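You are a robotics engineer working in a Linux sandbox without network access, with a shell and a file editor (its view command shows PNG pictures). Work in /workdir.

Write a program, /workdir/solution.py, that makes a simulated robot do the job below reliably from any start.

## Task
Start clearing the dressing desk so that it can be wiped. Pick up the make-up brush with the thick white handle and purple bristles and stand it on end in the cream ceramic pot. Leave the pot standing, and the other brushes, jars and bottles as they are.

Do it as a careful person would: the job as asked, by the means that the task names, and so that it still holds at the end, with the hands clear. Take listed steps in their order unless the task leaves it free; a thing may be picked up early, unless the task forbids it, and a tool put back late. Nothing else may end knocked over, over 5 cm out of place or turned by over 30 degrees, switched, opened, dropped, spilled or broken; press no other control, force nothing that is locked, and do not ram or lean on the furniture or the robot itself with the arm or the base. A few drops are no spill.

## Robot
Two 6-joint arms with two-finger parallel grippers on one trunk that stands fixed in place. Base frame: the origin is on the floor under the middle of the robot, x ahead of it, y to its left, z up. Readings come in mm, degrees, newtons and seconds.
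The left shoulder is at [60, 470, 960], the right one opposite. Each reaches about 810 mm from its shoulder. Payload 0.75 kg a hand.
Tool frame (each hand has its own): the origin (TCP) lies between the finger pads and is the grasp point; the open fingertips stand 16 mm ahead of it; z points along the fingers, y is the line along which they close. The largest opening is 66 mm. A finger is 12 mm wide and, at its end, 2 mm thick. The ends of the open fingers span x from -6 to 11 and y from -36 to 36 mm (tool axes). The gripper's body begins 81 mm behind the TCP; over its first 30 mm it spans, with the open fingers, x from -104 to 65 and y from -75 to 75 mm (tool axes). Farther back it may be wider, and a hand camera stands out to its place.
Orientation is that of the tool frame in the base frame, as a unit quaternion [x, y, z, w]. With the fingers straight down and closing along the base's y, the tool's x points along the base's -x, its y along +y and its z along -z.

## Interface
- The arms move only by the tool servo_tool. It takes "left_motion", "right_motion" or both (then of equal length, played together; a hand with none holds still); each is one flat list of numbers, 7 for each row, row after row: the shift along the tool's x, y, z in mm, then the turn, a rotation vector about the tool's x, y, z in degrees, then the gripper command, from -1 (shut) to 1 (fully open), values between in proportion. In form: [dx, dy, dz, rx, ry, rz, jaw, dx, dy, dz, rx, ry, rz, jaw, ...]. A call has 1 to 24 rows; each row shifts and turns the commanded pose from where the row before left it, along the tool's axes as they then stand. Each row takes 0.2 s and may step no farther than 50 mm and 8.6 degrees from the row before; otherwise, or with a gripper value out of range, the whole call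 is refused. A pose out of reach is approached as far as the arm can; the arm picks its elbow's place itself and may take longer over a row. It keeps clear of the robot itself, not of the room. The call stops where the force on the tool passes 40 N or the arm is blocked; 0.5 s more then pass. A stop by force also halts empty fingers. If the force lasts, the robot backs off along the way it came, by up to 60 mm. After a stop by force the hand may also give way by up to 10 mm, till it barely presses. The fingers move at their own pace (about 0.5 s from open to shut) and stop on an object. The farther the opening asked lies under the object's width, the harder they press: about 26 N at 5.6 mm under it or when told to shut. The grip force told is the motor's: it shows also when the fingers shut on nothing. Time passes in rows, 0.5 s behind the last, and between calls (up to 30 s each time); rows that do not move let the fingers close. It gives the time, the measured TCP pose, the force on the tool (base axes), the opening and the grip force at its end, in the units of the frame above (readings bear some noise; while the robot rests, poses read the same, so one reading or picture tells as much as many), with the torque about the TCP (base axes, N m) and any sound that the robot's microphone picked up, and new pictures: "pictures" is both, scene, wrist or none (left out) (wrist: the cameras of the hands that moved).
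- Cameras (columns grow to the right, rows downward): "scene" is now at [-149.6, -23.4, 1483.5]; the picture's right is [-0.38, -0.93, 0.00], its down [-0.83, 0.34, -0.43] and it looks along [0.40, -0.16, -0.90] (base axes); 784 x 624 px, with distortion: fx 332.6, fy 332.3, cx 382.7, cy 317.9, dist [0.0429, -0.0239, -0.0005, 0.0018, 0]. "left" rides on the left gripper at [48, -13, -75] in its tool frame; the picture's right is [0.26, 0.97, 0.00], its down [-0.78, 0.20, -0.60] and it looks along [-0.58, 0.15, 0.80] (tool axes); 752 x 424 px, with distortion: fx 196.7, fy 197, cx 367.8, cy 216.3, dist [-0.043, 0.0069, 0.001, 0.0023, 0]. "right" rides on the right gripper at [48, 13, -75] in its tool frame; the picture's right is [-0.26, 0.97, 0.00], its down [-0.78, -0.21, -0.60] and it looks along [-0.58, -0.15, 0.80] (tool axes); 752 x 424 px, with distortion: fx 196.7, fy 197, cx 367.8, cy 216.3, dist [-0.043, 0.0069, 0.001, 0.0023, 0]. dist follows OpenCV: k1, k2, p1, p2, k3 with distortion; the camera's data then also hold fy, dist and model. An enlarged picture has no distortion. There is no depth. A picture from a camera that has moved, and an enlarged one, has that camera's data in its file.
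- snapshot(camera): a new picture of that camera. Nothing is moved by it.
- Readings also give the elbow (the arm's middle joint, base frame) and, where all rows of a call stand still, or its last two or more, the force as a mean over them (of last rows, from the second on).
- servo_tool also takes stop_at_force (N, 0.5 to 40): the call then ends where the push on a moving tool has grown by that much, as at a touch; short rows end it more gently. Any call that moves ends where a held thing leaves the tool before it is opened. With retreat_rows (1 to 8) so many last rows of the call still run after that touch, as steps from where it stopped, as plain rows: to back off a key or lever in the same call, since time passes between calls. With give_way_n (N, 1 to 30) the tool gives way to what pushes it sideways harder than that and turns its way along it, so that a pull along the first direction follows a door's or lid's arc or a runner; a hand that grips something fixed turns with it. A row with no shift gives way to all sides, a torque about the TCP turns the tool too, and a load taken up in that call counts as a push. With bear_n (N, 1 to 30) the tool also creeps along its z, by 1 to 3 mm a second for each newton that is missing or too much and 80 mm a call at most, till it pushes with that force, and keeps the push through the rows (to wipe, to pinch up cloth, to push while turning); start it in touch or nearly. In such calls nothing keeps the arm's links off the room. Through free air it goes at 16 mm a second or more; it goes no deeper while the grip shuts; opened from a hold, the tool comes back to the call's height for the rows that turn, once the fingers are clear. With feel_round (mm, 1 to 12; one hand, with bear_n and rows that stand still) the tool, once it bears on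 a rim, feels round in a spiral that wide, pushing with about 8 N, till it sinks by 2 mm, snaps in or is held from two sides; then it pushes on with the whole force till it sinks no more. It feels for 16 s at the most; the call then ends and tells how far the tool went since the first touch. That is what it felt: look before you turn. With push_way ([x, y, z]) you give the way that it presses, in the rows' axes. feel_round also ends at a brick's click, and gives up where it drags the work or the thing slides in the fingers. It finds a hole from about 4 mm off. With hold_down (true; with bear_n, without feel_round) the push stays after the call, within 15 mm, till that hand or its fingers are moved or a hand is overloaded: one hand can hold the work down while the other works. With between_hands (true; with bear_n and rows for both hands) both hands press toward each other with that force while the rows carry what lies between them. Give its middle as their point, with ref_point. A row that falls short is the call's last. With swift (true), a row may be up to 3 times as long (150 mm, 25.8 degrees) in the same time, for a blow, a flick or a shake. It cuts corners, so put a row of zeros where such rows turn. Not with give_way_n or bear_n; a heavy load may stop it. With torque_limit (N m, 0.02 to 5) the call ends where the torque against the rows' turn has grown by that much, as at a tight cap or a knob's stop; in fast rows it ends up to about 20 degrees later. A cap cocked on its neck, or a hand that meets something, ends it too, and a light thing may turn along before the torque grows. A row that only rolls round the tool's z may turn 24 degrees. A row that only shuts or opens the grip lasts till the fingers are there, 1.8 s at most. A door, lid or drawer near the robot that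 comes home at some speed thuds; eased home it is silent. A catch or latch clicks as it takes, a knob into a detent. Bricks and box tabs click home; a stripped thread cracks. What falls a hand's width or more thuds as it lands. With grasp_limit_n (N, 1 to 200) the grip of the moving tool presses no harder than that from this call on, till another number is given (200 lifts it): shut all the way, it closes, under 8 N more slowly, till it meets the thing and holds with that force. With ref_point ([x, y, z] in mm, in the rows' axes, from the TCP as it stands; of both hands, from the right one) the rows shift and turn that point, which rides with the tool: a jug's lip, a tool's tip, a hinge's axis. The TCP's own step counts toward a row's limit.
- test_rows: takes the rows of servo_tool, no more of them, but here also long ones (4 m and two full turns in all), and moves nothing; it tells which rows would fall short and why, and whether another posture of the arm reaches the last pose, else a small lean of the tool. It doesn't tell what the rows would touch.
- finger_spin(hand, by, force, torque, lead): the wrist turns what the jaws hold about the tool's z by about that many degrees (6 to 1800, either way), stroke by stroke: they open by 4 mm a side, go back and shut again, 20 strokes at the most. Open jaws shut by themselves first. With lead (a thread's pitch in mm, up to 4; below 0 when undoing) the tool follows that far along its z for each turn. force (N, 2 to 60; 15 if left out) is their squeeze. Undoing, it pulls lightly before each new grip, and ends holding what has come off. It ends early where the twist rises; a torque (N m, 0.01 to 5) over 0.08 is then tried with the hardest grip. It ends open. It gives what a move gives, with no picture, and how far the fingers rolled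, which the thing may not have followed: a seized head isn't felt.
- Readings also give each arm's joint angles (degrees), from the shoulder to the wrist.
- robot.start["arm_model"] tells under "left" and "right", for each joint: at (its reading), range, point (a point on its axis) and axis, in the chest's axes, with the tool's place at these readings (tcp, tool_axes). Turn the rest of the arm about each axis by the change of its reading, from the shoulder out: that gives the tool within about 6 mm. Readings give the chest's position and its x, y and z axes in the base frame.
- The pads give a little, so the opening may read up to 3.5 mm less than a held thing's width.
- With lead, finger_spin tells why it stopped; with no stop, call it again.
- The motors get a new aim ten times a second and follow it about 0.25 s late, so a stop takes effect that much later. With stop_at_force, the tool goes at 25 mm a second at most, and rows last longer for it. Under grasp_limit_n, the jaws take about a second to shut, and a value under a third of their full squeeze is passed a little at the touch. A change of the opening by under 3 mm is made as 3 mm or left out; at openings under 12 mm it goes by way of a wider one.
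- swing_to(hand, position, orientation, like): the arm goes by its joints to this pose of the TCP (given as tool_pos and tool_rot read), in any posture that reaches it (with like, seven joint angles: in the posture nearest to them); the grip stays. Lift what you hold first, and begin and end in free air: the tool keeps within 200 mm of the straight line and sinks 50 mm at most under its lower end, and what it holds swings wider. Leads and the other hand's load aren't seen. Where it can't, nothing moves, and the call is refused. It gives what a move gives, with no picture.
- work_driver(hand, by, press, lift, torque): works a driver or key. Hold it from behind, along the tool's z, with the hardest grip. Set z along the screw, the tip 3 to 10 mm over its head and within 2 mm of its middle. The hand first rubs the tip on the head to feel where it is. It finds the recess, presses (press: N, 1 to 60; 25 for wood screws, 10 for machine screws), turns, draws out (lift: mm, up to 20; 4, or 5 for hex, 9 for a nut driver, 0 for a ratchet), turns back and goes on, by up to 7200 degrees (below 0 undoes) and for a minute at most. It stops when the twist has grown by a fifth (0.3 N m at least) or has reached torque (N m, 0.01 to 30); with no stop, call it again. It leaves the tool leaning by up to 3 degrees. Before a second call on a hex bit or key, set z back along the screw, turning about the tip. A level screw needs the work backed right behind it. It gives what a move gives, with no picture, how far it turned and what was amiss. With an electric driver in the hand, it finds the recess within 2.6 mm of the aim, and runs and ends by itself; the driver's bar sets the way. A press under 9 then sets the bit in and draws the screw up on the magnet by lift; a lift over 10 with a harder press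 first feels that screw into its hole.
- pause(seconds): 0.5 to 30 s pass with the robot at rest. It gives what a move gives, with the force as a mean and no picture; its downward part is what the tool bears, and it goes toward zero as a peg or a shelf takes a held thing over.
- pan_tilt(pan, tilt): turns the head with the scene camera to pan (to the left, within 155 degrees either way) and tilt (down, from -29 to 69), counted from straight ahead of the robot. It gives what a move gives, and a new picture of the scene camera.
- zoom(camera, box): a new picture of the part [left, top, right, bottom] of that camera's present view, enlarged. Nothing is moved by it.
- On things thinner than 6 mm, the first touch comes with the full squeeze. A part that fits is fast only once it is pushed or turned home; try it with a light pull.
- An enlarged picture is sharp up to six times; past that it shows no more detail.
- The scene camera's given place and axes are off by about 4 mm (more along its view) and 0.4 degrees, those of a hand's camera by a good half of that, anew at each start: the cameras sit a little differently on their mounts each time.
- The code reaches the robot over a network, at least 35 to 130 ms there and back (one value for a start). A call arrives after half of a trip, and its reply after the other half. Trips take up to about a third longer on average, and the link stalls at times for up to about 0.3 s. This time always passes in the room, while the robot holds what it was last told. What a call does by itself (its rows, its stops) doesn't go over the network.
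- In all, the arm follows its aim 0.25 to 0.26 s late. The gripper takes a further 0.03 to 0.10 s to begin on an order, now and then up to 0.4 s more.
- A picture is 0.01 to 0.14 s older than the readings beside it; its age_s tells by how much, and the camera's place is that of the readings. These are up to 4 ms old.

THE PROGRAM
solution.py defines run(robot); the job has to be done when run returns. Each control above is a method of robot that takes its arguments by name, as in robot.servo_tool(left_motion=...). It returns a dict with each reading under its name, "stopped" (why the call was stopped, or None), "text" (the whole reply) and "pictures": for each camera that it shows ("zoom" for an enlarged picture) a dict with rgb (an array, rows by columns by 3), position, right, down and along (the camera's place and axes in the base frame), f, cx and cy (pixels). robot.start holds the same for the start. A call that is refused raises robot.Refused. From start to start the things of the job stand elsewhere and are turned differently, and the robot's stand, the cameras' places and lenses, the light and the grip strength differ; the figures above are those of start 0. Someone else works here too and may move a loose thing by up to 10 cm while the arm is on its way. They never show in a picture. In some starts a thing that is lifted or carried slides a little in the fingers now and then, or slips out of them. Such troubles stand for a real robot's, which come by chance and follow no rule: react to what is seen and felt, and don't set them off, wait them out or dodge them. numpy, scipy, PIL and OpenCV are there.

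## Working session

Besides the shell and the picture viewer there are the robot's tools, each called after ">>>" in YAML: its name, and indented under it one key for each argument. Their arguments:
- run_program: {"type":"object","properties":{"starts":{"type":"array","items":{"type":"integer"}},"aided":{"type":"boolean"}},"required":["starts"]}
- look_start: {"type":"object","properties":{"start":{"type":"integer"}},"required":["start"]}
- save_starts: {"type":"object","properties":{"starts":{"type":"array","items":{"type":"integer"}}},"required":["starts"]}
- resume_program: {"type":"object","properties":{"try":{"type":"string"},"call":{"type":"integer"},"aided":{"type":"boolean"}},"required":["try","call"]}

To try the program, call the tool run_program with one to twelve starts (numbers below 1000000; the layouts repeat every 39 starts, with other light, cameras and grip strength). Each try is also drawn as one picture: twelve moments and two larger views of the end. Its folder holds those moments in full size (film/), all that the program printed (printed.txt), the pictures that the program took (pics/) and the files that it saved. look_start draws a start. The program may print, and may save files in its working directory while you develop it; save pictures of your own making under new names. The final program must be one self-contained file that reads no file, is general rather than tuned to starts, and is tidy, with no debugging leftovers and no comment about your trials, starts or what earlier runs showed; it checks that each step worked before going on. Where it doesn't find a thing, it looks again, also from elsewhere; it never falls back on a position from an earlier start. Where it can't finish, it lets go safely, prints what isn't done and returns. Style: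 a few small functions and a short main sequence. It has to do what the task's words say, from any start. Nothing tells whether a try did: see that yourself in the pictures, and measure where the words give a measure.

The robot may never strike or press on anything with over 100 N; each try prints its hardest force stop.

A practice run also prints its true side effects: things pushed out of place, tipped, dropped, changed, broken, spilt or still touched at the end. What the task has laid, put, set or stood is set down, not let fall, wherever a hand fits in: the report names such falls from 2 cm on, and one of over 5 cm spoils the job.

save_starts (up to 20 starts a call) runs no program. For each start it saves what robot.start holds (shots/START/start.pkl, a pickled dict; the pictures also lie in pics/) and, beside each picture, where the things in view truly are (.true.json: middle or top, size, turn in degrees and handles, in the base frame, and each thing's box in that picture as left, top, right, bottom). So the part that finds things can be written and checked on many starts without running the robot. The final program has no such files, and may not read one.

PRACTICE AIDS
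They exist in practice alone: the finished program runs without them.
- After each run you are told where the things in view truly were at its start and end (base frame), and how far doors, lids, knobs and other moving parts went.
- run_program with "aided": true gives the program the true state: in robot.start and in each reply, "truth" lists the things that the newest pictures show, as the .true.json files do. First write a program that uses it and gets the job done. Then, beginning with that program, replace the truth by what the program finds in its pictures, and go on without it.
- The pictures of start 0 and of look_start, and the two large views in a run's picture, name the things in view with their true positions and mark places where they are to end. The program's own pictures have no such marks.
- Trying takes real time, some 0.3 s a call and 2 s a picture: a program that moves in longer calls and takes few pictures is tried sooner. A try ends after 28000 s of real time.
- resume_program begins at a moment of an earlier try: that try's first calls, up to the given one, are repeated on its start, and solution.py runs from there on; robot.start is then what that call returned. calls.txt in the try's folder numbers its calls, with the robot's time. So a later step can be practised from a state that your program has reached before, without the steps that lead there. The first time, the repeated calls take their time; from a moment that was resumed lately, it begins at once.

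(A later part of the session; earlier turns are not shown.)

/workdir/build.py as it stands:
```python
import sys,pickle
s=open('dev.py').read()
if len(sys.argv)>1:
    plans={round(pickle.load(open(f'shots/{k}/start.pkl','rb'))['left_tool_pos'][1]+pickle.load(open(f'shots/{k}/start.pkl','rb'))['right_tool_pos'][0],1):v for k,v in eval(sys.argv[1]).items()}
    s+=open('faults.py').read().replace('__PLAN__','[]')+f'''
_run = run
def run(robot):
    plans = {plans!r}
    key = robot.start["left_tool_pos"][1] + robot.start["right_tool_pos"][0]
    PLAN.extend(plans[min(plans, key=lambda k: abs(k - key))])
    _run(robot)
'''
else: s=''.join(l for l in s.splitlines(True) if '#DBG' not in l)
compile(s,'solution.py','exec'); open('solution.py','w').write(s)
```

>>> run_program:
  starts: [173205,700763,816525]
  aided: false

```text
start 173205: the program ran to its end; ended at 74 s after 60 calls; force stops 0; side effects: none; picture: runs/031_start173205/film.png
truly, at the start (base frame, mm): blush brush middle [481.0, 21.0, 757.0], turned 160.0 degrees; brush pot middle [307.0, -112.0, 798.0], turned 0.0 degrees; toner cap middle [518.0, -117.0, 903.0], turned -90.0 degrees; lotion pump middle [533.0, -39.0, 907.0], slid to -0.0 (shut 0.0, open 9.0); face powder jar lid middle [476.0, 84.0, 791.0], turned -100.0 degrees; lip brush middle [395.0, 33.0, 753.0], turned 153.0 degrees; eyeliner pen middle [341.0, 149.0, 754.0], turned -34.0 degrees; face powder jar middle [476.0, 84.0, 769.0], turned -100.0 degrees; toner bottle middle [518.0, -117.0, 827.0], turned -90.0 degrees; cleansing balm jar lid middle [498.0, 156.0, 790.0], turned -90.0 degrees; eyeliner pen cap middle [307.0, 169.0, 754.0], turned -30.0 degrees; lotion pump bottle middle [531.0, -38.0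, 822.0], turned -90.0 degrees; powder brush middle [418.0, 200.0, 757.0], turned 120.0 degrees; cleansing balm jar middle [498.0, 156.0, 767.0], turned -90.0 degrees; face cream jar lid middle [496.0, 230.0, 793.0], turned -70.0 degrees; tissue pack middle [556.0, -362.0, 1144.0], turned -89.0 degrees
truly, at the end (base frame, mm): blush brush middle [321.0, -114.0, 825.0], turned 116.0 degrees; brush pot middle [307.0, -112.0, 798.0], turned 0.0 degrees; lip liner middle [371.0, 290.0, 754.0], turned -173.0 degrees; eyeliner pen cap middle [307.0, 169.0, 754.0], turned -30.0 degrees; lip balm middle [399.0, 335.0, 757.0], turned -174.0 degrees; lip liner cap middle [404.0, 295.0, 754.0], turned -172.0 degrees; tissue pack middle [556.0, -362.0, 1144.0], turned -89.0 degrees; eyeliner brush middle [404.0, 383.0, 753.0], turned -37.0 degrees; lip balm cap middle [423.0, 339.0, 757.0], turned -169.0 degrees; eyeliner pen middle [341.0, 149.0, 754.0], turned -34.0 degrees; foundation cap middle [492.0, 283.0, 804.0], turned -84.0 degrees; eyebrow brush middle [449.0, 319.0, 756.0], turned -85.0 degrees; toner cap middle [518.0, -117.0, 903.0], turned -90.0 degrees; face cream jar lid middle [496.0, 230.0, 793.0], turned -70.0 degrees; powder brush middle [418.0, 200.0, 757.0], turned 120.0 degrees; eyeshadow brush middle [442.0, 385.0, 755.0], turned 157.0 degrees
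truly, parts that move: lotion pump slides from 0 (shut) to 9 (open) mm: -0 at the start, -0 to -0 on the way, -0 at the end
The brush stands in the pot.

start 700763: the program ran to its end; ended at 73 s after 61 calls; force stops 0; side effects: none; picture: runs/031_start700763/film.png
truly, at the start (base frame, mm): blush brush middle [481.0, -29.0, 757.0], turned 160.0 degrees; brush pot middle [376.0, -175.0, 798.0], turned -65.0 degrees; lotion pump middle [533.0, -89.0, 907.0], slid to -0.0 (shut 0.0, open 9.0); face powder jar lid middle [476.0, 34.0, 791.0], turned -100.0 degrees; eyeliner pen middle [341.0, 99.0, 754.0], turned -34.0 degrees; toner cap middle [518.0, -167.0, 903.0], turned -90.0 degrees; lip brush middle [395.0, -17.0, 753.0], turned 153.0 degrees; face powder jar middle [476.0, 34.0, 769.0], turned -100.0 degrees; cleansing balm jar lid middle [498.0, 106.0, 790.0], turned -90.0 degrees; eyeliner pen cap middle [307.0, 119.0, 754.0], turned -30.0 degrees; powder brush middle [418.0, 150.0, 757.0], turned 120.0 degrees; lotion pump bottle middle [531.0, -88.0, 822.0], turned -90.0 degrees; cleansing balm jar middle [498.0, 106.0, 767.0], turned -90.0 degrees; face cream jar lid middle [496.0, 180.0, 793.0], turned -70.0 degrees; toner bottle middle [518.0, -167.0, 827.0], turned -90.0 degrees; foundation cap middle [492.0, 233.0, 804.0], turned -84.0 degrees
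truly, at the end (base frame, mm): blush brush middle [392.0, -176.0, 825.0], turned 18.0 degrees; brush pot middle [376.0, -175.0, 798.0], turned -65.0 degrees; lip liner middle [371.0, 240.0, 754.0], turned -173.0 degrees; lip balm middle [399.0, 285.0, 757.0], turned -174.0 degrees; toner cap middle [518.0, -167.0, 903.0], turned -90.0 degrees; eyeliner brush middle [404.0, 333.0, 753.0], turned -37.0 degrees; lip liner cap middle [404.0, 245.0, 754.0], turned -172.0 degrees; eyeliner pen cap middle [307.0, 119.0, 754.0], turned -30.0 degrees; lip balm cap middle [423.0, 289.0, 757.0], turned -169.0 degrees; tissue pack middle [556.0, -412.0, 1144.0], turned -89.0 degrees; foundation cap middle [492.0, 233.0, 804.0], turned -84.0 degrees; eyebrow brush middle [449.0, 269.0, 756.0], turned -85.0 degrees; eyebrow pencil cap middle [405.0, 427.0, 755.0], turned 54.0 degrees; eyeshadow brush middle [442.0, 335.0, 755.0], turned 157.0 degrees; eyeliner pen middle [341.0, 99.0, 754.0], turned -34.0 degrees; eyebrow pencil middle [432.0, 412.0, 755.0], turned 58.0 degrees
truly, parts that move: lotion pump slides from 0 (shut) to 9 (open) mm: -0 at the start, -0 to -0 on the way, -0 at the end
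The brush stands in the pot.

start 816525: the program ran to its end; ended at 77 s after 62 calls; force stops 0; side effects: none; picture: runs/031_start816525/film.png
truly, at the start (base frame, mm): blush brush middle [431.0, -29.0, 757.0], turned 160.0 degrees; brush pot middle [320.0, -172.0, 798.0], turned -49.0 degrees; lotion pump middle [483.0, -89.0, 907.0], slid to -0.0 (shut 0.0, open 9.0); toner cap middle [468.0, -167.0, 903.0], turned -90.0 degrees; tissue pack middle [506.0, -412.0, 1144.0], turned -89.0 degrees; face powder jar lid middle [426.0, 34.0, 791.0], turned -100.0 degrees; cleansing balm jar lid middle [448.0, 106.0, 790.0], turned -90.0 degrees; face cream jar lid middle [446.0, 180.0, 793.0], turned -70.0 degrees; face powder jar middle [426.0, 34.0, 769.0], turned -100.0 degrees; powder brush middle [368.0, 150.0, 757.0], turned 120.0 degrees; eyeliner pen middle [291.0, 99.0, 754.0], turned -34.0 degrees; cleansing balm jar middle [448.0, 106.0, 767.0], turned -90.0 degrees; foundation cap middle [442.0, 233.0, 804.0], turned -84.0 degrees; eyeliner pen cap middle [257.0, 119.0, 754.0], turned -30.0 degrees; lip brush middle [345.0, -17.0, 753.0], turned 153.0 degrees; face cream jar middle [446.0, 180.0, 770.0], turned -70.0 degrees
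truly, at the end (base frame, mm): blush brush middle [333.0, -178.0, 825.0], turned 172.0 degrees; brush pot middle [320.0, -172.0, 798.0], turned -49.0 degrees; toner cap middle [468.0, -167.0, 903.0], turned -90.0 degrees; tissue pack middle [506.0, -412.0, 1144.0], turned -89.0 degrees; lip liner middle [321.0, 240.0, 754.0], turned -173.0 degrees; lip balm middle [349.0, 285.0, 757.0], turned -174.0 degrees; eyeliner brush middle [354.0, 333.0, 753.0], turned -37.0 degrees; lip liner cap middle [354.0, 245.0, 754.0], turned -172.0 degrees; foundation cap middle [442.0, 233.0, 804.0], turned -84.0 degrees; lip balm cap middle [373.0, 289.0, 757.0], turned -169.0 degrees; eyebrow brush middle [399.0, 269.0, 756.0], turned -85.0 degrees; eyeshadow brush middle [392.0, 335.0, 755.0], turned 157.0 degrees; eyeliner pen cap middle [257.0, 119.0, 754.0], turned -30.0 degrees; lotion pump middle [483.0, -89.0, 907.0], slid to -0.0 (shut 0.0, open 9.0); eyebrow pencil cap middle [355.0, 427.0, 755.0], turned 54.0 degrees; face cream jar lid middle [446.0, 180.0, 793.0], turned -70.0 degrees
truly, parts that move: lotion pump slides from 0 (shut) to 9 (open) mm: -0 at the start, -0 to -0 on the way, -0 at the end
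The brush stands in the pot.
```

```bash
cd /workdir && python3 summ.py 031; python3 build.py; awk 'length>120{print FILENAME":"FNR": "length}' solution.py; grep -c "DBG\|truth\|pickle\|open(" solution.py; md5sum solution.py
```

```text
tart173205  p72
    L88(486,22,az-20) l79 <misfits [ 0. 243. 0. 0. 187.]> b89/19 b84/10 b69/4 z4 G11.9 H77(s26>26,t31>37) b80/34 b83/5 b84/1 b84/1 G14.0 H80(s110>110,t43>43) P69(-72,11,35) H82(s110>110,t43>43) P72(-52,0,25) P74(-7,-1,-65) p68 l64 l59 s73
tart700763  p84
    L88(482,-25,az-19) l78 <misfits [ 0. 186. 0. 0. 122.]> b83/15 b83/3 b72/2 z7 G11.8 H73(s26>24,t31>36) b82/26 b88/4 b87/1 b84/1 G13.4 H85(s109>109,t44>44) P63(-91,21,36) H81(s109>109,t44>44) P69(-49,1,27) P58(1,-8,-62) p82 l62 l56 s73
tart816525  p54
    L86(438,-28,az-20) l80 <misfits [ 0. 144. 0. 0. 101.]> b91/11 b85/4 b74/2 z2 G11.6 H76(s24>24,t33>36) b83/24 b87/2 b86/1 b83/1 G13.6 H82(s109>110,t43>45) P68(-72,15,37) H83(s109>110,t45>45) P73(-56,-1,25) P69(-7,-5,-66) p54 l62 l58 s71
0
cb0090052f9a0ef4096c1340ea1f466b  solution.py
```

>>> run_program:
  starts: [111119,202021,290797,345679,456791,567893,654323,678917,765431,823547,876553,987659]
  aided: false

```text
start 111119: the program ran to its end; ended at 72 s after 56 calls; force stops 0; side effects: none; picture: runs/032_start111119/film.png
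truly, at the start (base frame, mm): blush brush middle [481.0, -29.0, 757.0], turned 160.0 degrees; brush pot middle [285.0, -144.0, 798.0], turned 27.0 degrees; lotion pump middle [533.0, -89.0, 907.0], slid to -0.0 (shut 0.0, open 9.0); face powder jar lid middle [476.0, 34.0, 791.0], turned -100.0 degrees; eyeliner pen middle [341.0, 99.0, 754.0], turned -34.0 degrees; cleansing balm jar lid middle [498.0, 106.0, 790.0], turned -90.0 degrees; lip brush middle [395.0, -17.0, 753.0], turned 153.0 degrees; face powder jar middle [476.0, 34.0, 769.0], turned -100.0 degrees; toner cap middle [518.0, -167.0, 903.0], turned -90.0 degrees; eyeliner pen cap middle [307.0, 119.0, 754.0], turned -30.0 degrees; powder brush middle [418.0, 150.0, 757.0], turned 120.0 degrees; lotion pump bottle middle [531.0, -88.0, 822.0], turned -90.0 degrees; cleansing balm jar middle [498.0, 106.0, 767.0], turned -90.0 degrees; face cream jar lid middle [496.0, 180.0, 793.0], turned -70.0 degrees; foundation cap middle [492.0, 233.0, 804.0], turned -84.0 degrees; face cream jar middle [496.0, 180.0, 770.0], turned -70.0 degrees
truly, at the end (base frame, mm): blush brush middle [299.0, -141.0, 825.0], turned 92.0 degrees; brush pot middle [285.0, -144.0, 798.0], turned 27.0 degrees; lip liner middle [371.0, 240.0, 754.0], turned -173.0 degrees; lip balm middle [399.0, 285.0, 757.0], turned -174.0 degrees; toner cap middle [518.0, -167.0, 903.0], turned -90.0 degrees; eyeliner brush middle [404.0, 333.0, 753.0], turned -37.0 degrees; tissue pack middle [556.0, -412.0, 1144.0], turned -89.0 degrees; lip liner cap middle [404.0, 245.0, 754.0], turned -172.0 degrees; lip balm cap middle [423.0, 289.0, 757.0], turned -169.0 degrees; eyeliner pen cap middle [307.0, 119.0, 754.0], turned -30.0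 degrees; foundation cap middle [492.0, 233.0, 804.0], turned -84.0 degrees; eyebrow brush middle [449.0, 269.0, 756.0], turned -85.0 degrees; eyebrow pencil cap middle [405.0, 427.0, 755.0], turned 54.0 degrees; eyeshadow brush middle [442.0, 335.0, 755.0], turned 157.0 degrees; eyebrow pencil middle [432.0, 412.0, 755.0], turned 58.0 degrees; eyeliner pen middle [341.0, 99.0, 754.0], turned -34.0 degrees
truly, parts that move: lotion pump slides from 0 (shut) to 9 (open) mm: -0 at the start, -0 to -0 on the way, -0 at the end
The brush stands in the pot.

start 202021: the program ran to its end; ended at 80 s after 61 calls; force stops 0; side effects: none; picture: runs/032_start202021/film.png
truly, at the start (base frame, mm): blush brush middle [431.0, -79.0, 757.0], turned 160.0 degrees; brush pot middle [326.0, -193.0, 798.0], turned -15.0 degrees; toner cap middle [468.0, -217.0, 903.0], turned -90.0 degrees; tissue pack middle [506.0, -462.0, 1144.0], turned -89.0 degrees; lotion pump middle [483.0, -139.0, 907.0], slid to -0.0 (shut 0.0, open 9.0); face powder jar lid middle [426.0, -16.0, 791.0], turned -100.0 degrees; eyeliner pen middle [291.0, 49.0, 754.0], turned -34.0 degrees; eyeliner pen cap middle [257.0, 69.0, 754.0], turned -30.0 degrees; cleansing balm jar lid middle [448.0, 56.0, 790.0], turned -90.0 degrees; toner bottle middle [468.0, -217.0, 827.0], turned -90.0 degrees; lip brush middle [345.0, -67.0, 753.0], turned 153.0 degrees; face powder jar middle [426.0, -16.0, 769.0], turned -100.0 degrees; powder brush middle [368.0, 100.0, 757.0], turned 120.0 degrees; face cream jar lid middle [446.0, 130.0, 793.0], turned -70.0 degrees; night cream tub middle [500.0, -400.0, 1365.0], turned -90.0 degrees; cleansing balm jar middle [448.0, 56.0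, 767.0], turned -90.0 degrees
truly, at the end (base frame, mm): blush brush middle [340.0, -196.0, 825.0], turned 124.0 degrees; brush pot middle [326.0, -193.0, 798.0], turned -15.0 degrees; toner cap middle [468.0, -217.0, 903.0], turned -90.0 degrees; eyeliner brush middle [354.0, 283.0, 753.0], turned -37.0 degrees; lip balm middle [349.0, 235.0, 757.0], turned -174.0 degrees; lotion pump middle [483.0, -139.0, 907.0], slid to -0.0 (shut 0.0, open 9.0); lip liner middle [321.0, 190.0, 754.0], turned -173.0 degrees; eyebrow pencil cap middle [355.0, 377.0, 755.0], turned 54.0 degrees; lip balm cap middle [373.0, 239.0, 757.0], turned -169.0 degrees; tissue pack middle [506.0, -462.0, 1144.0], turned -89.0 degrees; lip liner cap middle [354.0, 195.0, 754.0], turned -172.0 degrees; toner bottle middle [468.0, -217.0, 827.0], turned -90.0 degrees; eyebrow pencil middle [382.0, 362.0, 755.0], turned 58.0 degrees; foundation cap middle [442.0, 183.0, 804.0], turned -84.0 degrees; eyeshadow brush middle [392.0, 285.0, 755.0], turned 157.0 degrees; eyebrow brush middle [399.0, 219.0, 756.0], turned -85.0 degrees
truly, parts that move: lotion pump slides from 0 (shut) to 9 (open) mm: -0 at the start, -0 to -0 on the way, -0 at the end
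The brush stands in the pot.

start 290797: the program ran to its end; ended at 75 s after 59 calls; force stops 0; side effects: none; picture: runs/032_start290797/film.png
truly, at the start (base frame, mm): blush brush middle [531.0, -78.0, 757.0], turned 160.0 degrees; brush pot middle [385.0, -209.0, 798.0], turned -48.0 degrees; eyeliner pen cap middle [357.0, 69.0, 754.0], turned -30.0 degrees; eyeliner pen middle [391.0, 49.0, 754.0], turned -34.0 degrees; tissue pack middle [606.0, -462.0, 1144.0], turned -89.0 degrees; face powder jar lid middle [526.0, -16.0, 791.0], turned -100.0 degrees; powder brush middle [468.0, 100.0, 757.0], turned 120.0 degrees; cleansing balm jar lid middle [548.0, 57.0, 790.0], turned -90.0 degrees; lip liner middle [421.0, 190.0, 754.0], turned -173.0 degrees; face cream jar lid middle [546.0, 130.0, 793.0], turned -70.0 degrees; lip brush middle [445.0, -67.0, 753.0], turned 153.0 degrees; foundation cap middle [542.0, 183.0, 804.0], turned -84.0 degrees; face powder jar middle [526.0, -16.0, 769.0], turned -100.0 degrees; lotion pump middle [583.0, -138.0, 907.0], slid to -0.0 (shut 0.0, open 9.0); lip liner cap middle [454.0, 195.0, 754.0], turned -172.0 degrees; cleansing balm jar middle [548.0, 57.0, 767.0], turned -90.0 degrees
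truly, at the end (base frame, mm): blush brush middle [400.0, -210.0, 825.0], turned 122.0 degrees; brush pot middle [385.0, -209.0, 798.0], turned -48.0 degrees; toner cap middle [568.0, -217.0, 903.0], turned -90.0 degrees; lip liner middle [421.0, 190.0, 754.0], turned -173.0 degrees; lip balm middle [449.0, 235.0, 757.0], turned -174.0 degrees; eyeliner brush middle [454.0, 283.0, 753.0], turned -37.0 degrees; eyebrow pencil cap middle [455.0, 377.0, 755.0], turned 54.0 degrees; lip liner cap middle [454.0, 195.0, 754.0], turned -172.0 degrees; lip balm cap middle [473.0, 240.0, 757.0], turned -169.0 degrees; pencil drawer middle [350.0, 391.0, 691.0], slid to 68.0 (shut 0.0, open 190.0); eyeliner pen cap middle [357.0, 69.0, 754.0], turned -30.0 degrees; eyebrow pencil middle [482.0, 362.0, 755.0], turned 58.0 degrees; eyebrow brush middle [499.0, 219.0, 756.0], turned -85.0 degrees; eyeshadow brush middle [492.0, 285.0, 755.0], turned 157.0 degrees; lotion pump middle [583.0, -138.0, 907.0], slid to -0.0 (shut 0.0, open 9.0); tissue pack middle [606.0, -462.0, 1144.0], turned -89.0 degrees
truly, parts that move: lotion pump slides from 0 (shut) to 9 (open) mm: -0 at the start, -0 to -0 on the way, -0 at the end; pencil drawer slides from 0 (shut) to 190 (open) mm: 68 at the start, 68 to 68 on the way, 68 at the end
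The brush stands in the pot.

start 345679: the program ran to its end; ended at 78 s after 59 calls; force stops 0; side effects: none; picture: runs/032_start345679/film.png
truly, at the start (base frame, mm): blush brush middle [431.0, -79.0, 757.0], turned 160.0 degrees; brush pot middle [355.0, -216.0, 798.0], turned -179.0 degrees; lotion pump middle [483.0, -139.0, 907.0], slid to -0.0 (shut 0.0, open 9.0); face powder jar lid middle [426.0, -16.0, 791.0], turned -100.0 degrees; cleansing balm jar lid middle [448.0, 56.0, 790.0], turned -90.0 degrees; toner cap middle [468.0, -217.0, 903.0], turned -90.0 degrees; face cream jar lid middle [446.0, 130.0, 793.0], turned -70.0 degrees; tissue pack middle [506.0, -462.0, 1144.0], turned -89.0 degrees; face powder jar middle [426.0, -16.0, 769.0], turned -100.0 degrees; powder brush middle [368.0, 100.0, 757.0], turned 120.0 degrees; cleansing balm jar middle [448.0, 56.0, 767.0], turned -90.0 degrees; eyeliner pen middle [291.0, 49.0, 754.0], turned -34.0 degrees; foundation cap middle [442.0, 183.0, 804.0], turned -84.0 degrees; face cream jar middle [446.0, 130.0, 770.0], turned -70.0 degrees; eyeliner pen cap middle [257.0, 69.0, 754.0], turned -30.0 degrees; lip brush middle [345.0, -67.0, 753.0], turned 153.0 degrees
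truly, at the end (base frame, mm): blush brush middle [369.0, -221.0, 825.0], turned 56.0 degrees; brush pot middle [355.0, -216.0, 798.0], turned -179.0 degrees; toner cap middle [468.0, -217.0, 903.0], turned -90.0 degrees; lip balm middle [349.0, 235.0, 757.0], turned -174.0 degrees; lotion pump middle [483.0, -139.0, 907.0], slid to -0.0 (shut 0.0, open 9.0); tissue pack middle [506.0, -462.0, 1144.0], turned -89.0 degrees; eyeliner brush middle [354.0, 283.0, 753.0], turned -37.0 degrees; lip liner middle [321.0, 190.0, 754.0], turned -173.0 degrees; lip balm cap middle [373.0, 239.0, 757.0], turned -169.0 degrees; toner bottle middle [468.0, -217.0, 827.0], turned -90.0 degrees; eyebrow pencil cap middle [355.0, 377.0, 755.0], turned 54.0 degrees; lip liner cap middle [354.0, 195.0, 754.0], turned -172.0 degrees; foundation cap middle [442.0, 183.0, 804.0], turned -84.0 degrees; eyeshadow brush middle [392.0, 285.0, 755.0], turned 157.0 degrees; eyebrow pencil middle [382.0, 362.0, 755.0], turned 58.0 degrees; eyebrow brush middle [399.0, 219.0, 756.0], turned -85.0 degrees
truly, parts that move: lotion pump slides from 0 (shut) to 9 (open) mm: -0 at the start, -0 to -0 on the way, -0 at the end
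The brush stands in the pot.

start 456791: the program ran to its end; ended at 76 s after 56 calls; force stops 0; side effects: none; picture: runs/032_start456791/film.png
truly, at the start (base frame, mm): blush brush middle [481.0, -28.0, 757.0], turned 160.0 degrees; brush pot middle [269.0, -143.0, 798.0], turned 87.0 degrees; lotion pump middle [533.0, -88.0, 907.0], slid to -0.0 (shut 0.0, open 9.0); face powder jar lid middle [476.0, 34.0, 791.0], turned -100.0 degrees; eyeliner pen middle [341.0, 99.0, 754.0], turned -34.0 degrees; cleansing balm jar lid middle [498.0, 107.0, 790.0], turned -90.0 degrees; lip brush middle [395.0, -17.0, 753.0], turned 153.0 degrees; eyeliner pen cap middle [307.0, 119.0, 754.0], turned -30.0 degrees; face powder jar middle [476.0, 34.0, 769.0], turned -100.0 degrees; toner cap middle [518.0, -167.0, 903.0], turned -90.0 degrees; powder brush middle [418.0, 150.0, 757.0], turned 120.0 degrees; face cream jar lid middle [496.0, 180.0, 793.0], turned -70.0 degrees; cleansing balm jar middle [498.0, 107.0, 767.0], turned -90.0 degrees; lotion pump bottle middle [531.0, -88.0, 822.0], turned -90.0 degrees; foundation cap middle [492.0, 233.0, 804.0], turned -84.0 degrees; face cream jar middle [496.0, 180.0, 770.0], turned -70.0 degrees
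truly, at the end (base frame, mm): blush brush middle [283.0, -141.0, 825.0], turned 110.0 degrees; brush pot middle [269.0, -143.0, 798.0], turned 87.0 degrees; lip liner middle [371.0, 240.0, 754.0], turned -173.0 degrees; lip balm middle [399.0, 285.0, 757.0], turned -174.0 degrees; eyeliner brush middle [404.0, 333.0, 753.0], turned -37.0 degrees; lip liner cap middle [404.0, 245.0, 754.0], turned -172.0 degrees; toner cap middle [518.0, -167.0, 903.0], turned -90.0 degrees; lip balm cap middle [423.0, 290.0, 757.0], turned -169.0 degrees; eyeliner pen cap middle [307.0, 119.0, 754.0], turned -30.0 degrees; tissue pack middle [556.0, -412.0, 1144.0], turned -89.0 degrees; eyebrow brush middle [449.0, 269.0, 756.0], turned -85.0 degrees; foundation cap middle [492.0, 233.0, 804.0], turned -84.0 degrees; eyebrow pencil cap middle [405.0, 427.0, 755.0], turned 54.0 degrees; eyeshadow brush middle [442.0, 335.0, 755.0], turned 157.0 degrees; eyeliner pen middle [341.0, 99.0, 754.0], turned -34.0 degrees; eyebrow pencil middle [432.0, 412.0, 755.0], turned 58.0 degrees
truly, parts that move: lotion pump slides from 0 (shut) to 9 (open) mm: -0 at the start, -0 to -0 on the way, -0 at the end
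The brush stands in the pot.

start 567893: the program ran to its end; ended at 77 s after 62 calls; force stops 0; side effects: none; picture: runs/032_start567893/film.png
truly, at the start (base frame, mm): blush brush middle [481.0, -78.0, 757.0], turned 160.0 degrees; brush pot middle [299.0, -224.0, 798.0], turned 170.0 degrees; toner cap middle [518.0, -217.0, 903.0], turned -90.0 degrees; lotion pump middle [533.0, -138.0, 907.0], slid to -0.0 (shut 0.0, open 9.0); tissue pack middle [556.0, -462.0, 1144.0], turned -89.0 degrees; eyeliner pen cap middle [307.0, 69.0, 754.0], turned -30.0 degrees; eyeliner pen middle [341.0, 49.0, 754.0], turned -34.0 degrees; toner bottle middle [518.0, -217.0, 827.0], turned -90.0 degrees; face powder jar lid middle [476.0, -16.0, 791.0], turned -100.0 degrees; powder brush middle [418.0, 100.0, 757.0], turned 120.0 degrees; cleansing balm jar lid middle [498.0, 57.0, 790.0], turned -90.0 degrees; lip brush middle [395.0, -67.0, 753.0], turned 153.0 degrees; lotion pump bottle middle [531.0, -138.0, 822.0], turned -90.0 degrees; face cream jar lid middle [496.0, 130.0, 793.0], turned -70.0 degrees; face powder jar middle [476.0, -16.0, 769.0], turned -100.0 degrees; lip liner middle [371.0, 190.0, 754.0], turned -173.0 degrees
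truly, at the end (base frame, mm): blush brush middle [313.0, -221.0, 825.0], turned 134.0 degrees; brush pot middle [299.0, -224.0, 798.0], turned 170.0 degrees; toner cap middle [518.0, -217.0, 903.0], turned -90.0 degrees; eyeliner brush middle [404.0, 283.0, 753.0], turned -37.0 degrees; lip balm middle [399.0, 235.0, 757.0], turned -174.0 degrees; lip liner middle [371.0, 190.0, 754.0], turned -173.0 degrees; eyebrow pencil cap middle [405.0, 377.0, 755.0], turned 54.0 degrees; lip balm cap middle [423.0, 240.0, 757.0], turned -169.0 degrees; lip liner cap middle [404.0, 195.0, 754.0], turned -172.0 degrees; eyebrow pencil middle [432.0, 362.0, 755.0], turned 58.0 degrees; lotion pump middle [533.0, -138.0, 907.0], slid to -0.0 (shut 0.0, open 9.0); eyeshadow brush middle [442.0, 285.0, 755.0], turned 157.0 degrees; eyebrow brush middle [449.0, 219.0, 756.0], turned -85.0 degrees; tissue pack middle [556.0, -462.0, 1144.0], turned -89.0 degrees; foundation cap middle [492.0, 183.0, 804.0], turned -84.0 degrees; toner bottle middle [518.0, -217.0, 827.0], turned -90.0 degrees
truly, parts that move: lotion pump slides from 0 (shut) to 9 (open) mm: -0 at the start, -0 to -0 on the way, -0 at the end
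The brush stands in the pot.

start 654323: the program ran to its end; ended at 74 s after 57 calls; force stops 0; side effects: none; picture: runs/032_start654323/film.png
truly, at the start (base frame, mm): blush brush middle [481.0, -29.0, 757.0], turned 160.0 degrees; brush pot middle [290.0, -167.0, 798.0], turned 75.0 degrees; toner cap middle [518.0, -167.0, 903.0], turned -90.0 degrees; lotion pump middle [533.0, -89.0, 907.0], slid to -0.0 (shut 0.0, open 9.0); face powder jar lid middle [476.0, 34.0, 791.0], turned -100.0 degrees; tissue pack middle [556.0, -412.0, 1144.0], turned -89.0 degrees; eyeliner pen middle [341.0, 99.0, 754.0], turned -34.0 degrees; cleansing balm jar lid middle [498.0, 106.0, 790.0], turned -90.0 degrees; eyeliner pen cap middle [307.0, 119.0, 754.0], turned -30.0 degrees; powder brush middle [418.0, 150.0, 757.0], turned 120.0 degrees; face powder jar middle [476.0, 34.0, 769.0], turned -100.0 degrees; lip brush middle [395.0, -17.0, 753.0], turned 153.0 degrees; face cream jar lid middle [496.0, 180.0, 793.0], turned -70.0 degrees; cleansing balm jar middle [498.0, 106.0, 767.0], turned -90.0 degrees; foundation cap middle [492.0, 233.0, 804.0], turned -84.0 degrees; toner bottle middle [518.0, -167.0, 827.0], turned -90.0 degrees
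truly, at the end (base frame, mm): blush brush middle [304.0, -168.0, 825.0], turned 114.0 degrees; brush pot middle [290.0, -167.0, 798.0], turned 75.0 degrees; lip liner middle [371.0, 240.0, 754.0], turned -173.0 degrees; lip balm middle [399.0, 285.0, 757.0], turned -174.0 degrees; eyeliner brush middle [404.0, 333.0, 753.0], turned -37.0 degrees; toner cap middle [518.0, -167.0, 903.0], turned -90.0 degrees; lip liner cap middle [404.0, 245.0, 754.0], turned -172.0 degrees; lip balm cap middle [423.0, 289.0, 757.0], turned -169.0 degrees; tissue pack middle [556.0, -412.0, 1144.0], turned -89.0 degrees; eyeliner pen cap middle [307.0, 119.0, 754.0], turned -30.0 degrees; eyebrow brush middle [449.0, 269.0, 756.0], turned -85.0 degrees; foundation cap middle [492.0, 233.0, 804.0], turned -84.0 degrees; eyebrow pencil cap middle [405.0, 427.0, 755.0], turned 54.0 degrees; eyeshadow brush middle [442.0, 335.0, 755.0], turned 157.0 degrees; eyebrow pencil middle [432.0, 412.0, 755.0], turned 58.0 degrees; eyeliner pen middle [341.0, 99.0, 754.0], turned -34.0 degrees
truly, parts that move: lotion pump slides from 0 (shut) to 9 (open) mm: -0 at the start, -0 to -0 on the way, -0 at the end
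The brush stands in the pot.

start 678917: the program ran to its end; ended at 73 s after 56 calls; force stops 0; side effects: none; picture: runs/032_start678917/film.png
truly, at the start (base frame, mm): blush brush middle [531.0, -28.0, 757.0], turned 160.0 degrees; brush pot middle [316.0, -162.0, 798.0], turned 95.0 degrees; toner cap middle [568.0, -167.0, 903.0], turned -90.0 degrees; eyeliner pen middle [391.0, 99.0, 754.0], turned -34.0 degrees; eyeliner pen cap middle [357.0, 119.0, 754.0], turned -30.0 degrees; face powder jar lid middle [526.0, 34.0, 791.0], turned -100.0 degrees; lotion pump middle [583.0, -88.0, 907.0], slid to -0.0 (shut 0.0, open 9.0); lip brush middle [445.0, -17.0, 753.0], turned 153.0 degrees; powder brush middle [468.0, 150.0, 757.0], turned 120.0 degrees; cleansing balm jar lid middle [548.0, 107.0, 790.0], turned -90.0 degrees; face powder jar middle [526.0, 34.0, 769.0], turned -100.0 degrees; tissue pack middle [606.0, -412.0, 1144.0], turned -89.0 degrees; face cream jar lid middle [546.0, 180.0, 793.0], turned -70.0 degrees; cleansing balm jar middle [548.0, 107.0, 767.0], turned -90.0 degrees; lip liner middle [421.0, 240.0, 754.0], turned -173.0 degrees; toner bottle middle [568.0, -167.0, 827.0], turned -90.0 degrees
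truly, at the end (base frame, mm): blush brush middle [330.0, -164.0, 825.0], turned 119.0 degrees; brush pot middle [316.0, -162.0, 798.0], turned 95.0 degrees; lip liner middle [421.0, 240.0, 754.0], turned -173.0 degrees; lip balm middle [449.0, 285.0, 757.0], turned -174.0 degrees; eyeliner pen cap middle [357.0, 119.0, 754.0], turned -30.0 degrees; eyeliner brush middle [454.0, 333.0, 753.0], turned -37.0 degrees; lip liner cap middle [454.0, 245.0, 754.0], turned -172.0 degrees; lip balm cap middle [473.0, 290.0, 757.0], turned -169.0 degrees; toner cap middle [568.0, -167.0, 903.0], turned -90.0 degrees; eyebrow brush middle [499.0, 269.0, 756.0], turned -85.0 degrees; eyebrow pencil cap middle [455.0, 427.0, 755.0], turned 54.0 degrees; eyeliner pen middle [391.0, 99.0, 754.0], turned -34.0 degrees; foundation cap middle [542.0, 233.0, 804.0], turned -84.0 degrees; eyeshadow brush middle [492.0, 335.0, 755.0], turned 157.0 degrees; tissue pack middle [606.0, -412.0, 1144.0], turned -89.0 degrees; eyebrow pencil middle [482.0, 412.0, 755.0], turned 58.0 degrees
truly, parts that move: lotion pump slides from 0 (shut) to 9 (open) mm: -0 at the start, -0 to -0 on the way, -0 at the end; pencil drawer slides from 0 (shut) to 190 (open) mm: 68 at the start, 68 to 68 on the way, 68 at the end
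The brush stands in the pot.

start 765431: the program ran to its end; ended at 72 s after 57 calls; force stops 0; side effects: none; picture: runs/032_start765431/film.png
truly, at the start (base frame, mm): blush brush middle [531.0, -79.0, 757.0], turned 160.0 degrees; brush pot middle [386.0, -231.0, 798.0], turned 56.0 degrees; eyeliner pen cap middle [357.0, 69.0, 754.0], turned -30.0 degrees; eyeliner pen middle [391.0, 49.0, 754.0], turned -34.0 degrees; powder brush middle [468.0, 99.0, 757.0], turned 120.0 degrees; face powder jar lid middle [526.0, -16.0, 791.0], turned -100.0 degrees; cleansing balm jar lid middle [548.0, 56.0, 790.0], turned -90.0 degrees; lip liner middle [421.0, 190.0, 754.0], turned -173.0 degrees; face cream jar lid middle [546.0, 130.0, 793.0], turned -70.0 degrees; foundation cap middle [542.0, 183.0, 804.0], turned -84.0 degrees; lip brush middle [445.0, -67.0, 753.0], turned 153.0 degrees; face powder jar middle [526.0, -16.0, 769.0], turned -100.0 degrees; lip liner cap middle [454.0, 195.0, 754.0], turned -172.0 degrees; lotion pump middle [583.0, -139.0, 907.0], slid to -0.0 (shut 0.0, open 9.0); cleansing balm jar middle [548.0, 56.0, 767.0], turned -90.0 degrees; face cream jar middle [546.0, 130.0, 770.0], turned -70.0 degrees
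truly, at the end (base frame, mm): blush brush middle [401.0, -234.0, 825.0], turned -131.0 degrees; brush pot middle [386.0, -231.0, 798.0], turned 56.0 degrees; lip liner middle [421.0, 190.0, 754.0], turned -173.0 degrees; lip balm middle [449.0, 235.0, 757.0], turned -174.0 degrees; eyeliner brush middle [454.0, 283.0, 753.0], turned -37.0 degrees; toner cap middle [568.0, -217.0, 903.0], turned -90.0 degrees; eyebrow pencil cap middle [455.0, 377.0, 755.0], turned 54.0 degrees; lip liner cap middle [454.0, 195.0, 754.0], turned -172.0 degrees; lip balm cap middle [473.0, 239.0, 757.0], turned -169.0 degrees; pencil drawer middle [350.0, 391.0, 691.0], slid to 68.0 (shut 0.0, open 190.0); eyeliner pen cap middle [357.0, 69.0, 754.0], turned -30.0 degrees; eyebrow pencil middle [482.0, 362.0, 755.0], turned 58.0 degrees; eyebrow brush middle [499.0, 219.0, 756.0], turned -85.0 degrees; eyeshadow brush middle [492.0, 285.0, 755.0], turned 157.0 degrees; lotion pump middle [583.0, -139.0, 907.0], slid to -0.0 (shut 0.0, open 9.0); foundation cap middle [542.0, 183.0, 804.0], turned -84.0 degrees
truly, parts that move: lotion pump slides from 0 (shut) to 9 (open) mm: -0 at the start, -0 to -0 on the way, -0 at the end; pencil drawer slides from 0 (shut) to 190 (open) mm: 68 at the start, 68 to 68 on the way, 68 at the end
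The brush stands in the pot.

start 823547: the program ran to its end; ended at 70 s after 55 calls; force stops 0; side effects: none; picture: runs/032_start823547/film.png
truly, at the start (base frame, mm): blush brush middle [481.0, -29.0, 757.0], turned 160.0 degrees; brush pot middle [269.0, -143.0, 798.0], turned 87.0 degrees; toner cap middle [518.0, -167.0, 903.0], turned -90.0 degrees; eyeliner pen cap middle [307.0, 119.0, 754.0], turned -30.0 degrees; lotion pump middle [533.0, -89.0, 907.0], slid to -0.0 (shut 0.0, open 9.0); eyeliner pen middle [341.0, 99.0, 754.0], turned -34.0 degrees; face powder jar lid middle [476.0, 34.0, 791.0], turned -100.0 degrees; lip brush middle [395.0, -17.0, 753.0], turned 153.0 degrees; tissue pack middle [556.0, -412.0, 1144.0], turned -89.0 degrees; powder brush middle [418.0, 150.0, 757.0], turned 120.0 degrees; toner bottle middle [518.0, -167.0, 827.0], turned -90.0 degrees; cleansing balm jar lid middle [498.0, 106.0, 790.0], turned -90.0 degrees; face powder jar middle [476.0, 34.0, 769.0], turned -100.0 degrees; face cream jar lid middle [496.0, 180.0, 793.0], turned -70.0 degrees; lip liner middle [371.0, 240.0, 754.0], turned -173.0 degrees; cleansing balm jar middle [498.0, 106.0, 767.0], turned -90.0 degrees
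truly, at the end (base frame, mm): blush brush middle [283.0, -143.0, 825.0], turned 113.0 degrees; brush pot middle [269.0, -143.0, 798.0], turned 87.0 degrees; lip liner middle [371.0, 240.0, 754.0], turned -173.0 degrees; lip balm middle [399.0, 285.0, 757.0], turned -174.0 degrees; eyeliner brush middle [404.0, 333.0, 753.0], turned -37.0 degrees; toner cap middle [518.0, -167.0, 903.0], turned -90.0 degrees; lip liner cap middle [404.0, 245.0, 754.0], turned -172.0 degrees; lip balm cap middle [423.0, 289.0, 757.0], turned -169.0 degrees; eyeliner pen cap middle [307.0, 119.0, 754.0], turned -30.0 degrees; tissue pack middle [556.0, -412.0, 1144.0], turned -89.0 degrees; eyebrow brush middle [449.0, 269.0, 756.0], turned -85.0 degrees; foundation cap middle [492.0, 233.0, 804.0], turned -84.0 degrees; eyebrow pencil cap middle [405.0, 427.0, 755.0], turned 54.0 degrees; eyeshadow brush middle [442.0, 335.0, 755.0], turned 157.0 degrees; eyeliner pen middle [341.0, 99.0, 754.0], turned -34.0 degrees; eyebrow pencil middle [432.0, 412.0, 755.0], turned 58.0 degrees
truly, parts that move: lotion pump slides from 0 (shut) to 9 (open) mm: -0 at the start, -0 to -0 on the way, -0 at the end
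The brush stands in the pot.

start 876553: the program ran to its end; ended at 73 s after 57 calls; force stops 0; side effects: none; picture: runs/032_start876553/film.png
truly, at the start (base frame, mm): blush brush middle [481.0, -79.0, 757.0], turned 160.0 degrees; brush pot middle [369.0, -201.0, 798.0], turned 99.0 degrees; toner cap middle [518.0, -217.0, 903.0], turned -90.0 degrees; eyeliner pen cap middle [307.0, 69.0, 754.0], turned -30.0 degrees; eyeliner pen middle [341.0, 49.0, 754.0], turned -34.0 degrees; lotion pump middle [533.0, -139.0, 907.0], slid to -0.0 (shut 0.0, open 9.0); face powder jar lid middle [476.0, -16.0, 791.0], turned -100.0 degrees; lip brush middle [395.0, -67.0, 753.0], turned 153.0 degrees; tissue pack middle [556.0, -462.0, 1144.0], turned -89.0 degrees; powder brush middle [418.0, 100.0, 757.0], turned 120.0 degrees; cleansing balm jar lid middle [498.0, 56.0, 790.0], turned -90.0 degrees; face powder jar middle [476.0, -16.0, 769.0], turned -100.0 degrees; toner bottle middle [518.0, -217.0, 827.0], turned -90.0 degrees; face cream jar lid middle [496.0, 130.0, 793.0], turned -70.0 degrees; lip liner middle [371.0, 190.0, 754.0], turned -173.0 degrees; cleansing balm jar middle [498.0, 56.0, 767.0], turned -90.0 degrees
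truly, at the end (base frame, mm): blush brush middle [383.0, -205.0, 825.0], turned 176.0 degrees; brush pot middle [369.0, -201.0, 798.0], turned 99.0 degrees; toner cap middle [518.0, -217.0, 903.0], turned -90.0 degrees; eyeliner brush middle [404.0, 283.0, 753.0], turned -37.0 degrees; lip balm middle [399.0, 235.0, 757.0], turned -174.0 degrees; lip liner middle [371.0, 190.0, 754.0], turned -173.0 degrees; eyebrow pencil cap middle [405.0, 377.0, 755.0], turned 54.0 degrees; lip balm cap middle [423.0, 239.0, 757.0], turned -169.0 degrees; lip liner cap middle [404.0, 195.0, 754.0], turned -172.0 degrees; lotion pump middle [533.0, -139.0, 907.0], slid to -0.0 (shut 0.0, open 9.0); eyebrow pencil middle [432.0, 362.0, 755.0], turned 58.0 degrees; eyeshadow brush middle [442.0, 285.0, 755.0], turned 157.0 degrees; eyebrow brush middle [449.0, 219.0, 756.0], turned -85.0 degrees; tissue pack middle [556.0, -462.0, 1144.0], turned -89.0 degrees; toner bottle middle [518.0, -217.0, 827.0], turned -90.0 degrees; foundation cap middle [492.0, 183.0, 804.0], turned -84.0 degrees
truly, parts that move: lotion pump slides from 0 (shut) to 9 (open) mm: -0 at the start, -0 to -0 on the way, -0 at the end
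The brush stands in the pot.

start 987659: the program ran to its end; ended at 70 s after 57 calls; force stops 0; side effects: none; picture: runs/032_start987659/film.png
truly, at the start (base frame, mm): blush brush middle [481.0, -28.0, 757.0], turned 160.0 degrees; brush pot middle [269.0, -143.0, 798.0], turned 87.0 degrees; toner cap middle [518.0, -167.0, 903.0], turned -90.0 degrees; lotion pump middle [533.0, -88.0, 907.0], slid to -0.0 (shut 0.0, open 9.0); tissue pack middle [556.0, -412.0, 1144.0], turned -89.0 degrees; toner bottle middle [518.0, -167.0, 827.0], turned -90.0 degrees; eyeliner pen middle [341.0, 99.0, 754.0], turned -34.0 degrees; face powder jar lid middle [476.0, 34.0, 791.0], turned -100.0 degrees; eyeliner pen cap middle [307.0, 119.0, 754.0], turned -30.0 degrees; cleansing balm jar lid middle [498.0, 107.0, 790.0], turned -90.0 degrees; powder brush middle [418.0, 150.0, 757.0], turned 120.0 degrees; lotion pump bottle middle [531.0, -88.0, 822.0], turned -90.0 degrees; face cream jar lid middle [496.0, 180.0, 793.0], turned -70.0 degrees; face powder jar middle [476.0, 34.0, 769.0], turned -100.0 degrees; lip brush middle [395.0, -17.0, 753.0], turned 153.0 degrees; foundation cap middle [492.0, 233.0, 804.0], turned -84.0 degrees
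truly, at the end (base frame, mm): blush brush middle [283.0, -142.0, 825.0], turned 136.0 degrees; brush pot middle [269.0, -143.0, 798.0], turned 87.0 degrees; lip liner middle [371.0, 240.0, 754.0], turned -173.0 degrees; lip balm middle [399.0, 285.0, 757.0], turned -174.0 degrees; eyeliner brush middle [404.0, 333.0, 753.0], turned -37.0 degrees; toner cap middle [518.0, -167.0, 903.0], turned -90.0 degrees; lip liner cap middle [404.0, 245.0, 754.0], turned -172.0 degrees; lip balm cap middle [423.0, 290.0, 757.0], turned -169.0 degrees; eyeliner pen cap middle [307.0, 119.0, 754.0], turned -30.0 degrees; tissue pack middle [556.0, -412.0, 1144.0], turned -89.0 degrees; eyebrow brush middle [449.0, 269.0, 756.0], turned -85.0 degrees; foundation cap middle [492.0, 233.0, 804.0], turned -84.0 degrees; eyebrow pencil cap middle [405.0, 427.0, 755.0], turned 54.0 degrees; eyeshadow brush middle [442.0, 335.0, 755.0], turned 157.0 degrees; eyeliner pen middle [341.0, 99.0, 754.0], turned -34.0 degrees; eyebrow pencil middle [432.0, 412.0, 755.0], turned 58.0 degrees
truly, parts that move: lotion pump slides from 0 (shut) to 9 (open) mm: -0 at the start, -0 to -0 on the way, -0 at the end
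The brush stands in the pot.
```

```bash
cd /workdir && md5sum solution.py && ls runs | tail -15 && ls runs/032_start111119 && wc -l solution.py
```

```text
cb0090052f9a0ef4096c1340ea1f466b  solution.py
031_start173205
031_start700763
031_start816525
032_start111119
032_start202021
032_start290797
032_start345679
032_start456791
032_start567893
032_start654323
032_start678917
032_start765431
032_start823547
032_start876553
032_start987659
calls.txt
film
film.png
pics
printed.txt
solution.py
710 solution.py
```

View /workdir/runs/032_start111119/film.png

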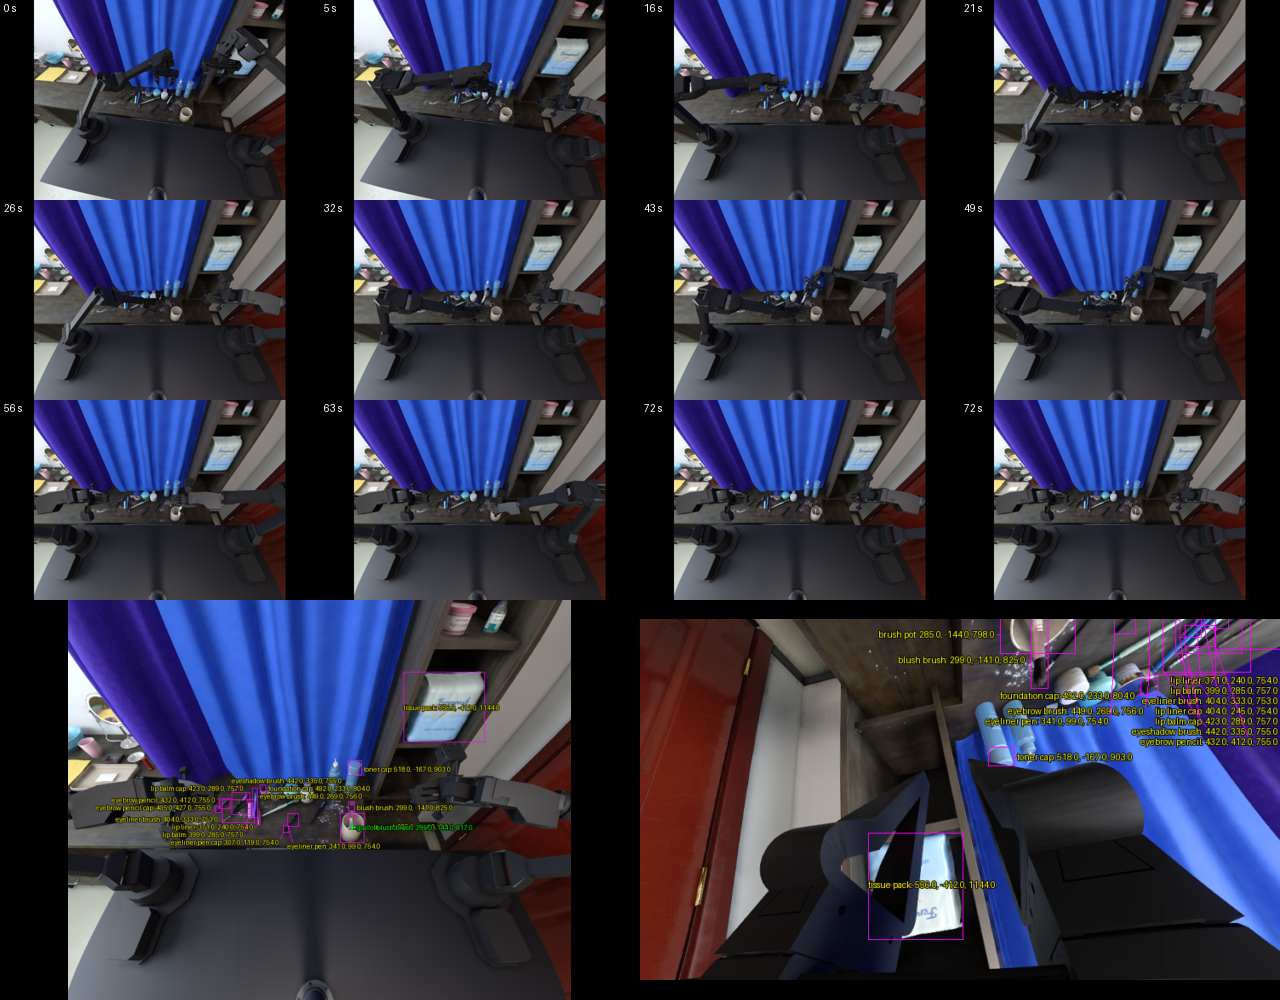

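```bash
cd /workdir && for d in runs/032_*; do cmp -s solution.py $d/solution.py && s=same || s=DIFF; echo "$d $s: $(tr '\n' '|' < $d/printed.txt | cut -c1-200)"; done; grep -nE "truth|open\(|pickle|DBG|imwrite|\.save\(" solution.py; python3 -m py_compile solution.py && echo compiles
```

```text
runs/032_start111119 same: The brush stands in the pot.|
runs/032_start202021 same: The brush stands in the pot.|
runs/032_start290797 same: The brush stands in the pot.|
runs/032_start345679 same: The brush stands in the pot.|
runs/032_start456791 same: The brush stands in the pot.|
runs/032_start567893 same: The brush stands in the pot.|
runs/032_start654323 same: The brush stands in the pot.|
runs/032_start678917 same: The brush stands in the pot.|
runs/032_start765431 same: The brush stands in the pot.|
runs/032_start823547 same: The brush stands in the pot.|
runs/032_start876553 same: The brush stands in the pot.|
runs/032_start987659 same: The brush stands in the pot.|
compiles
```

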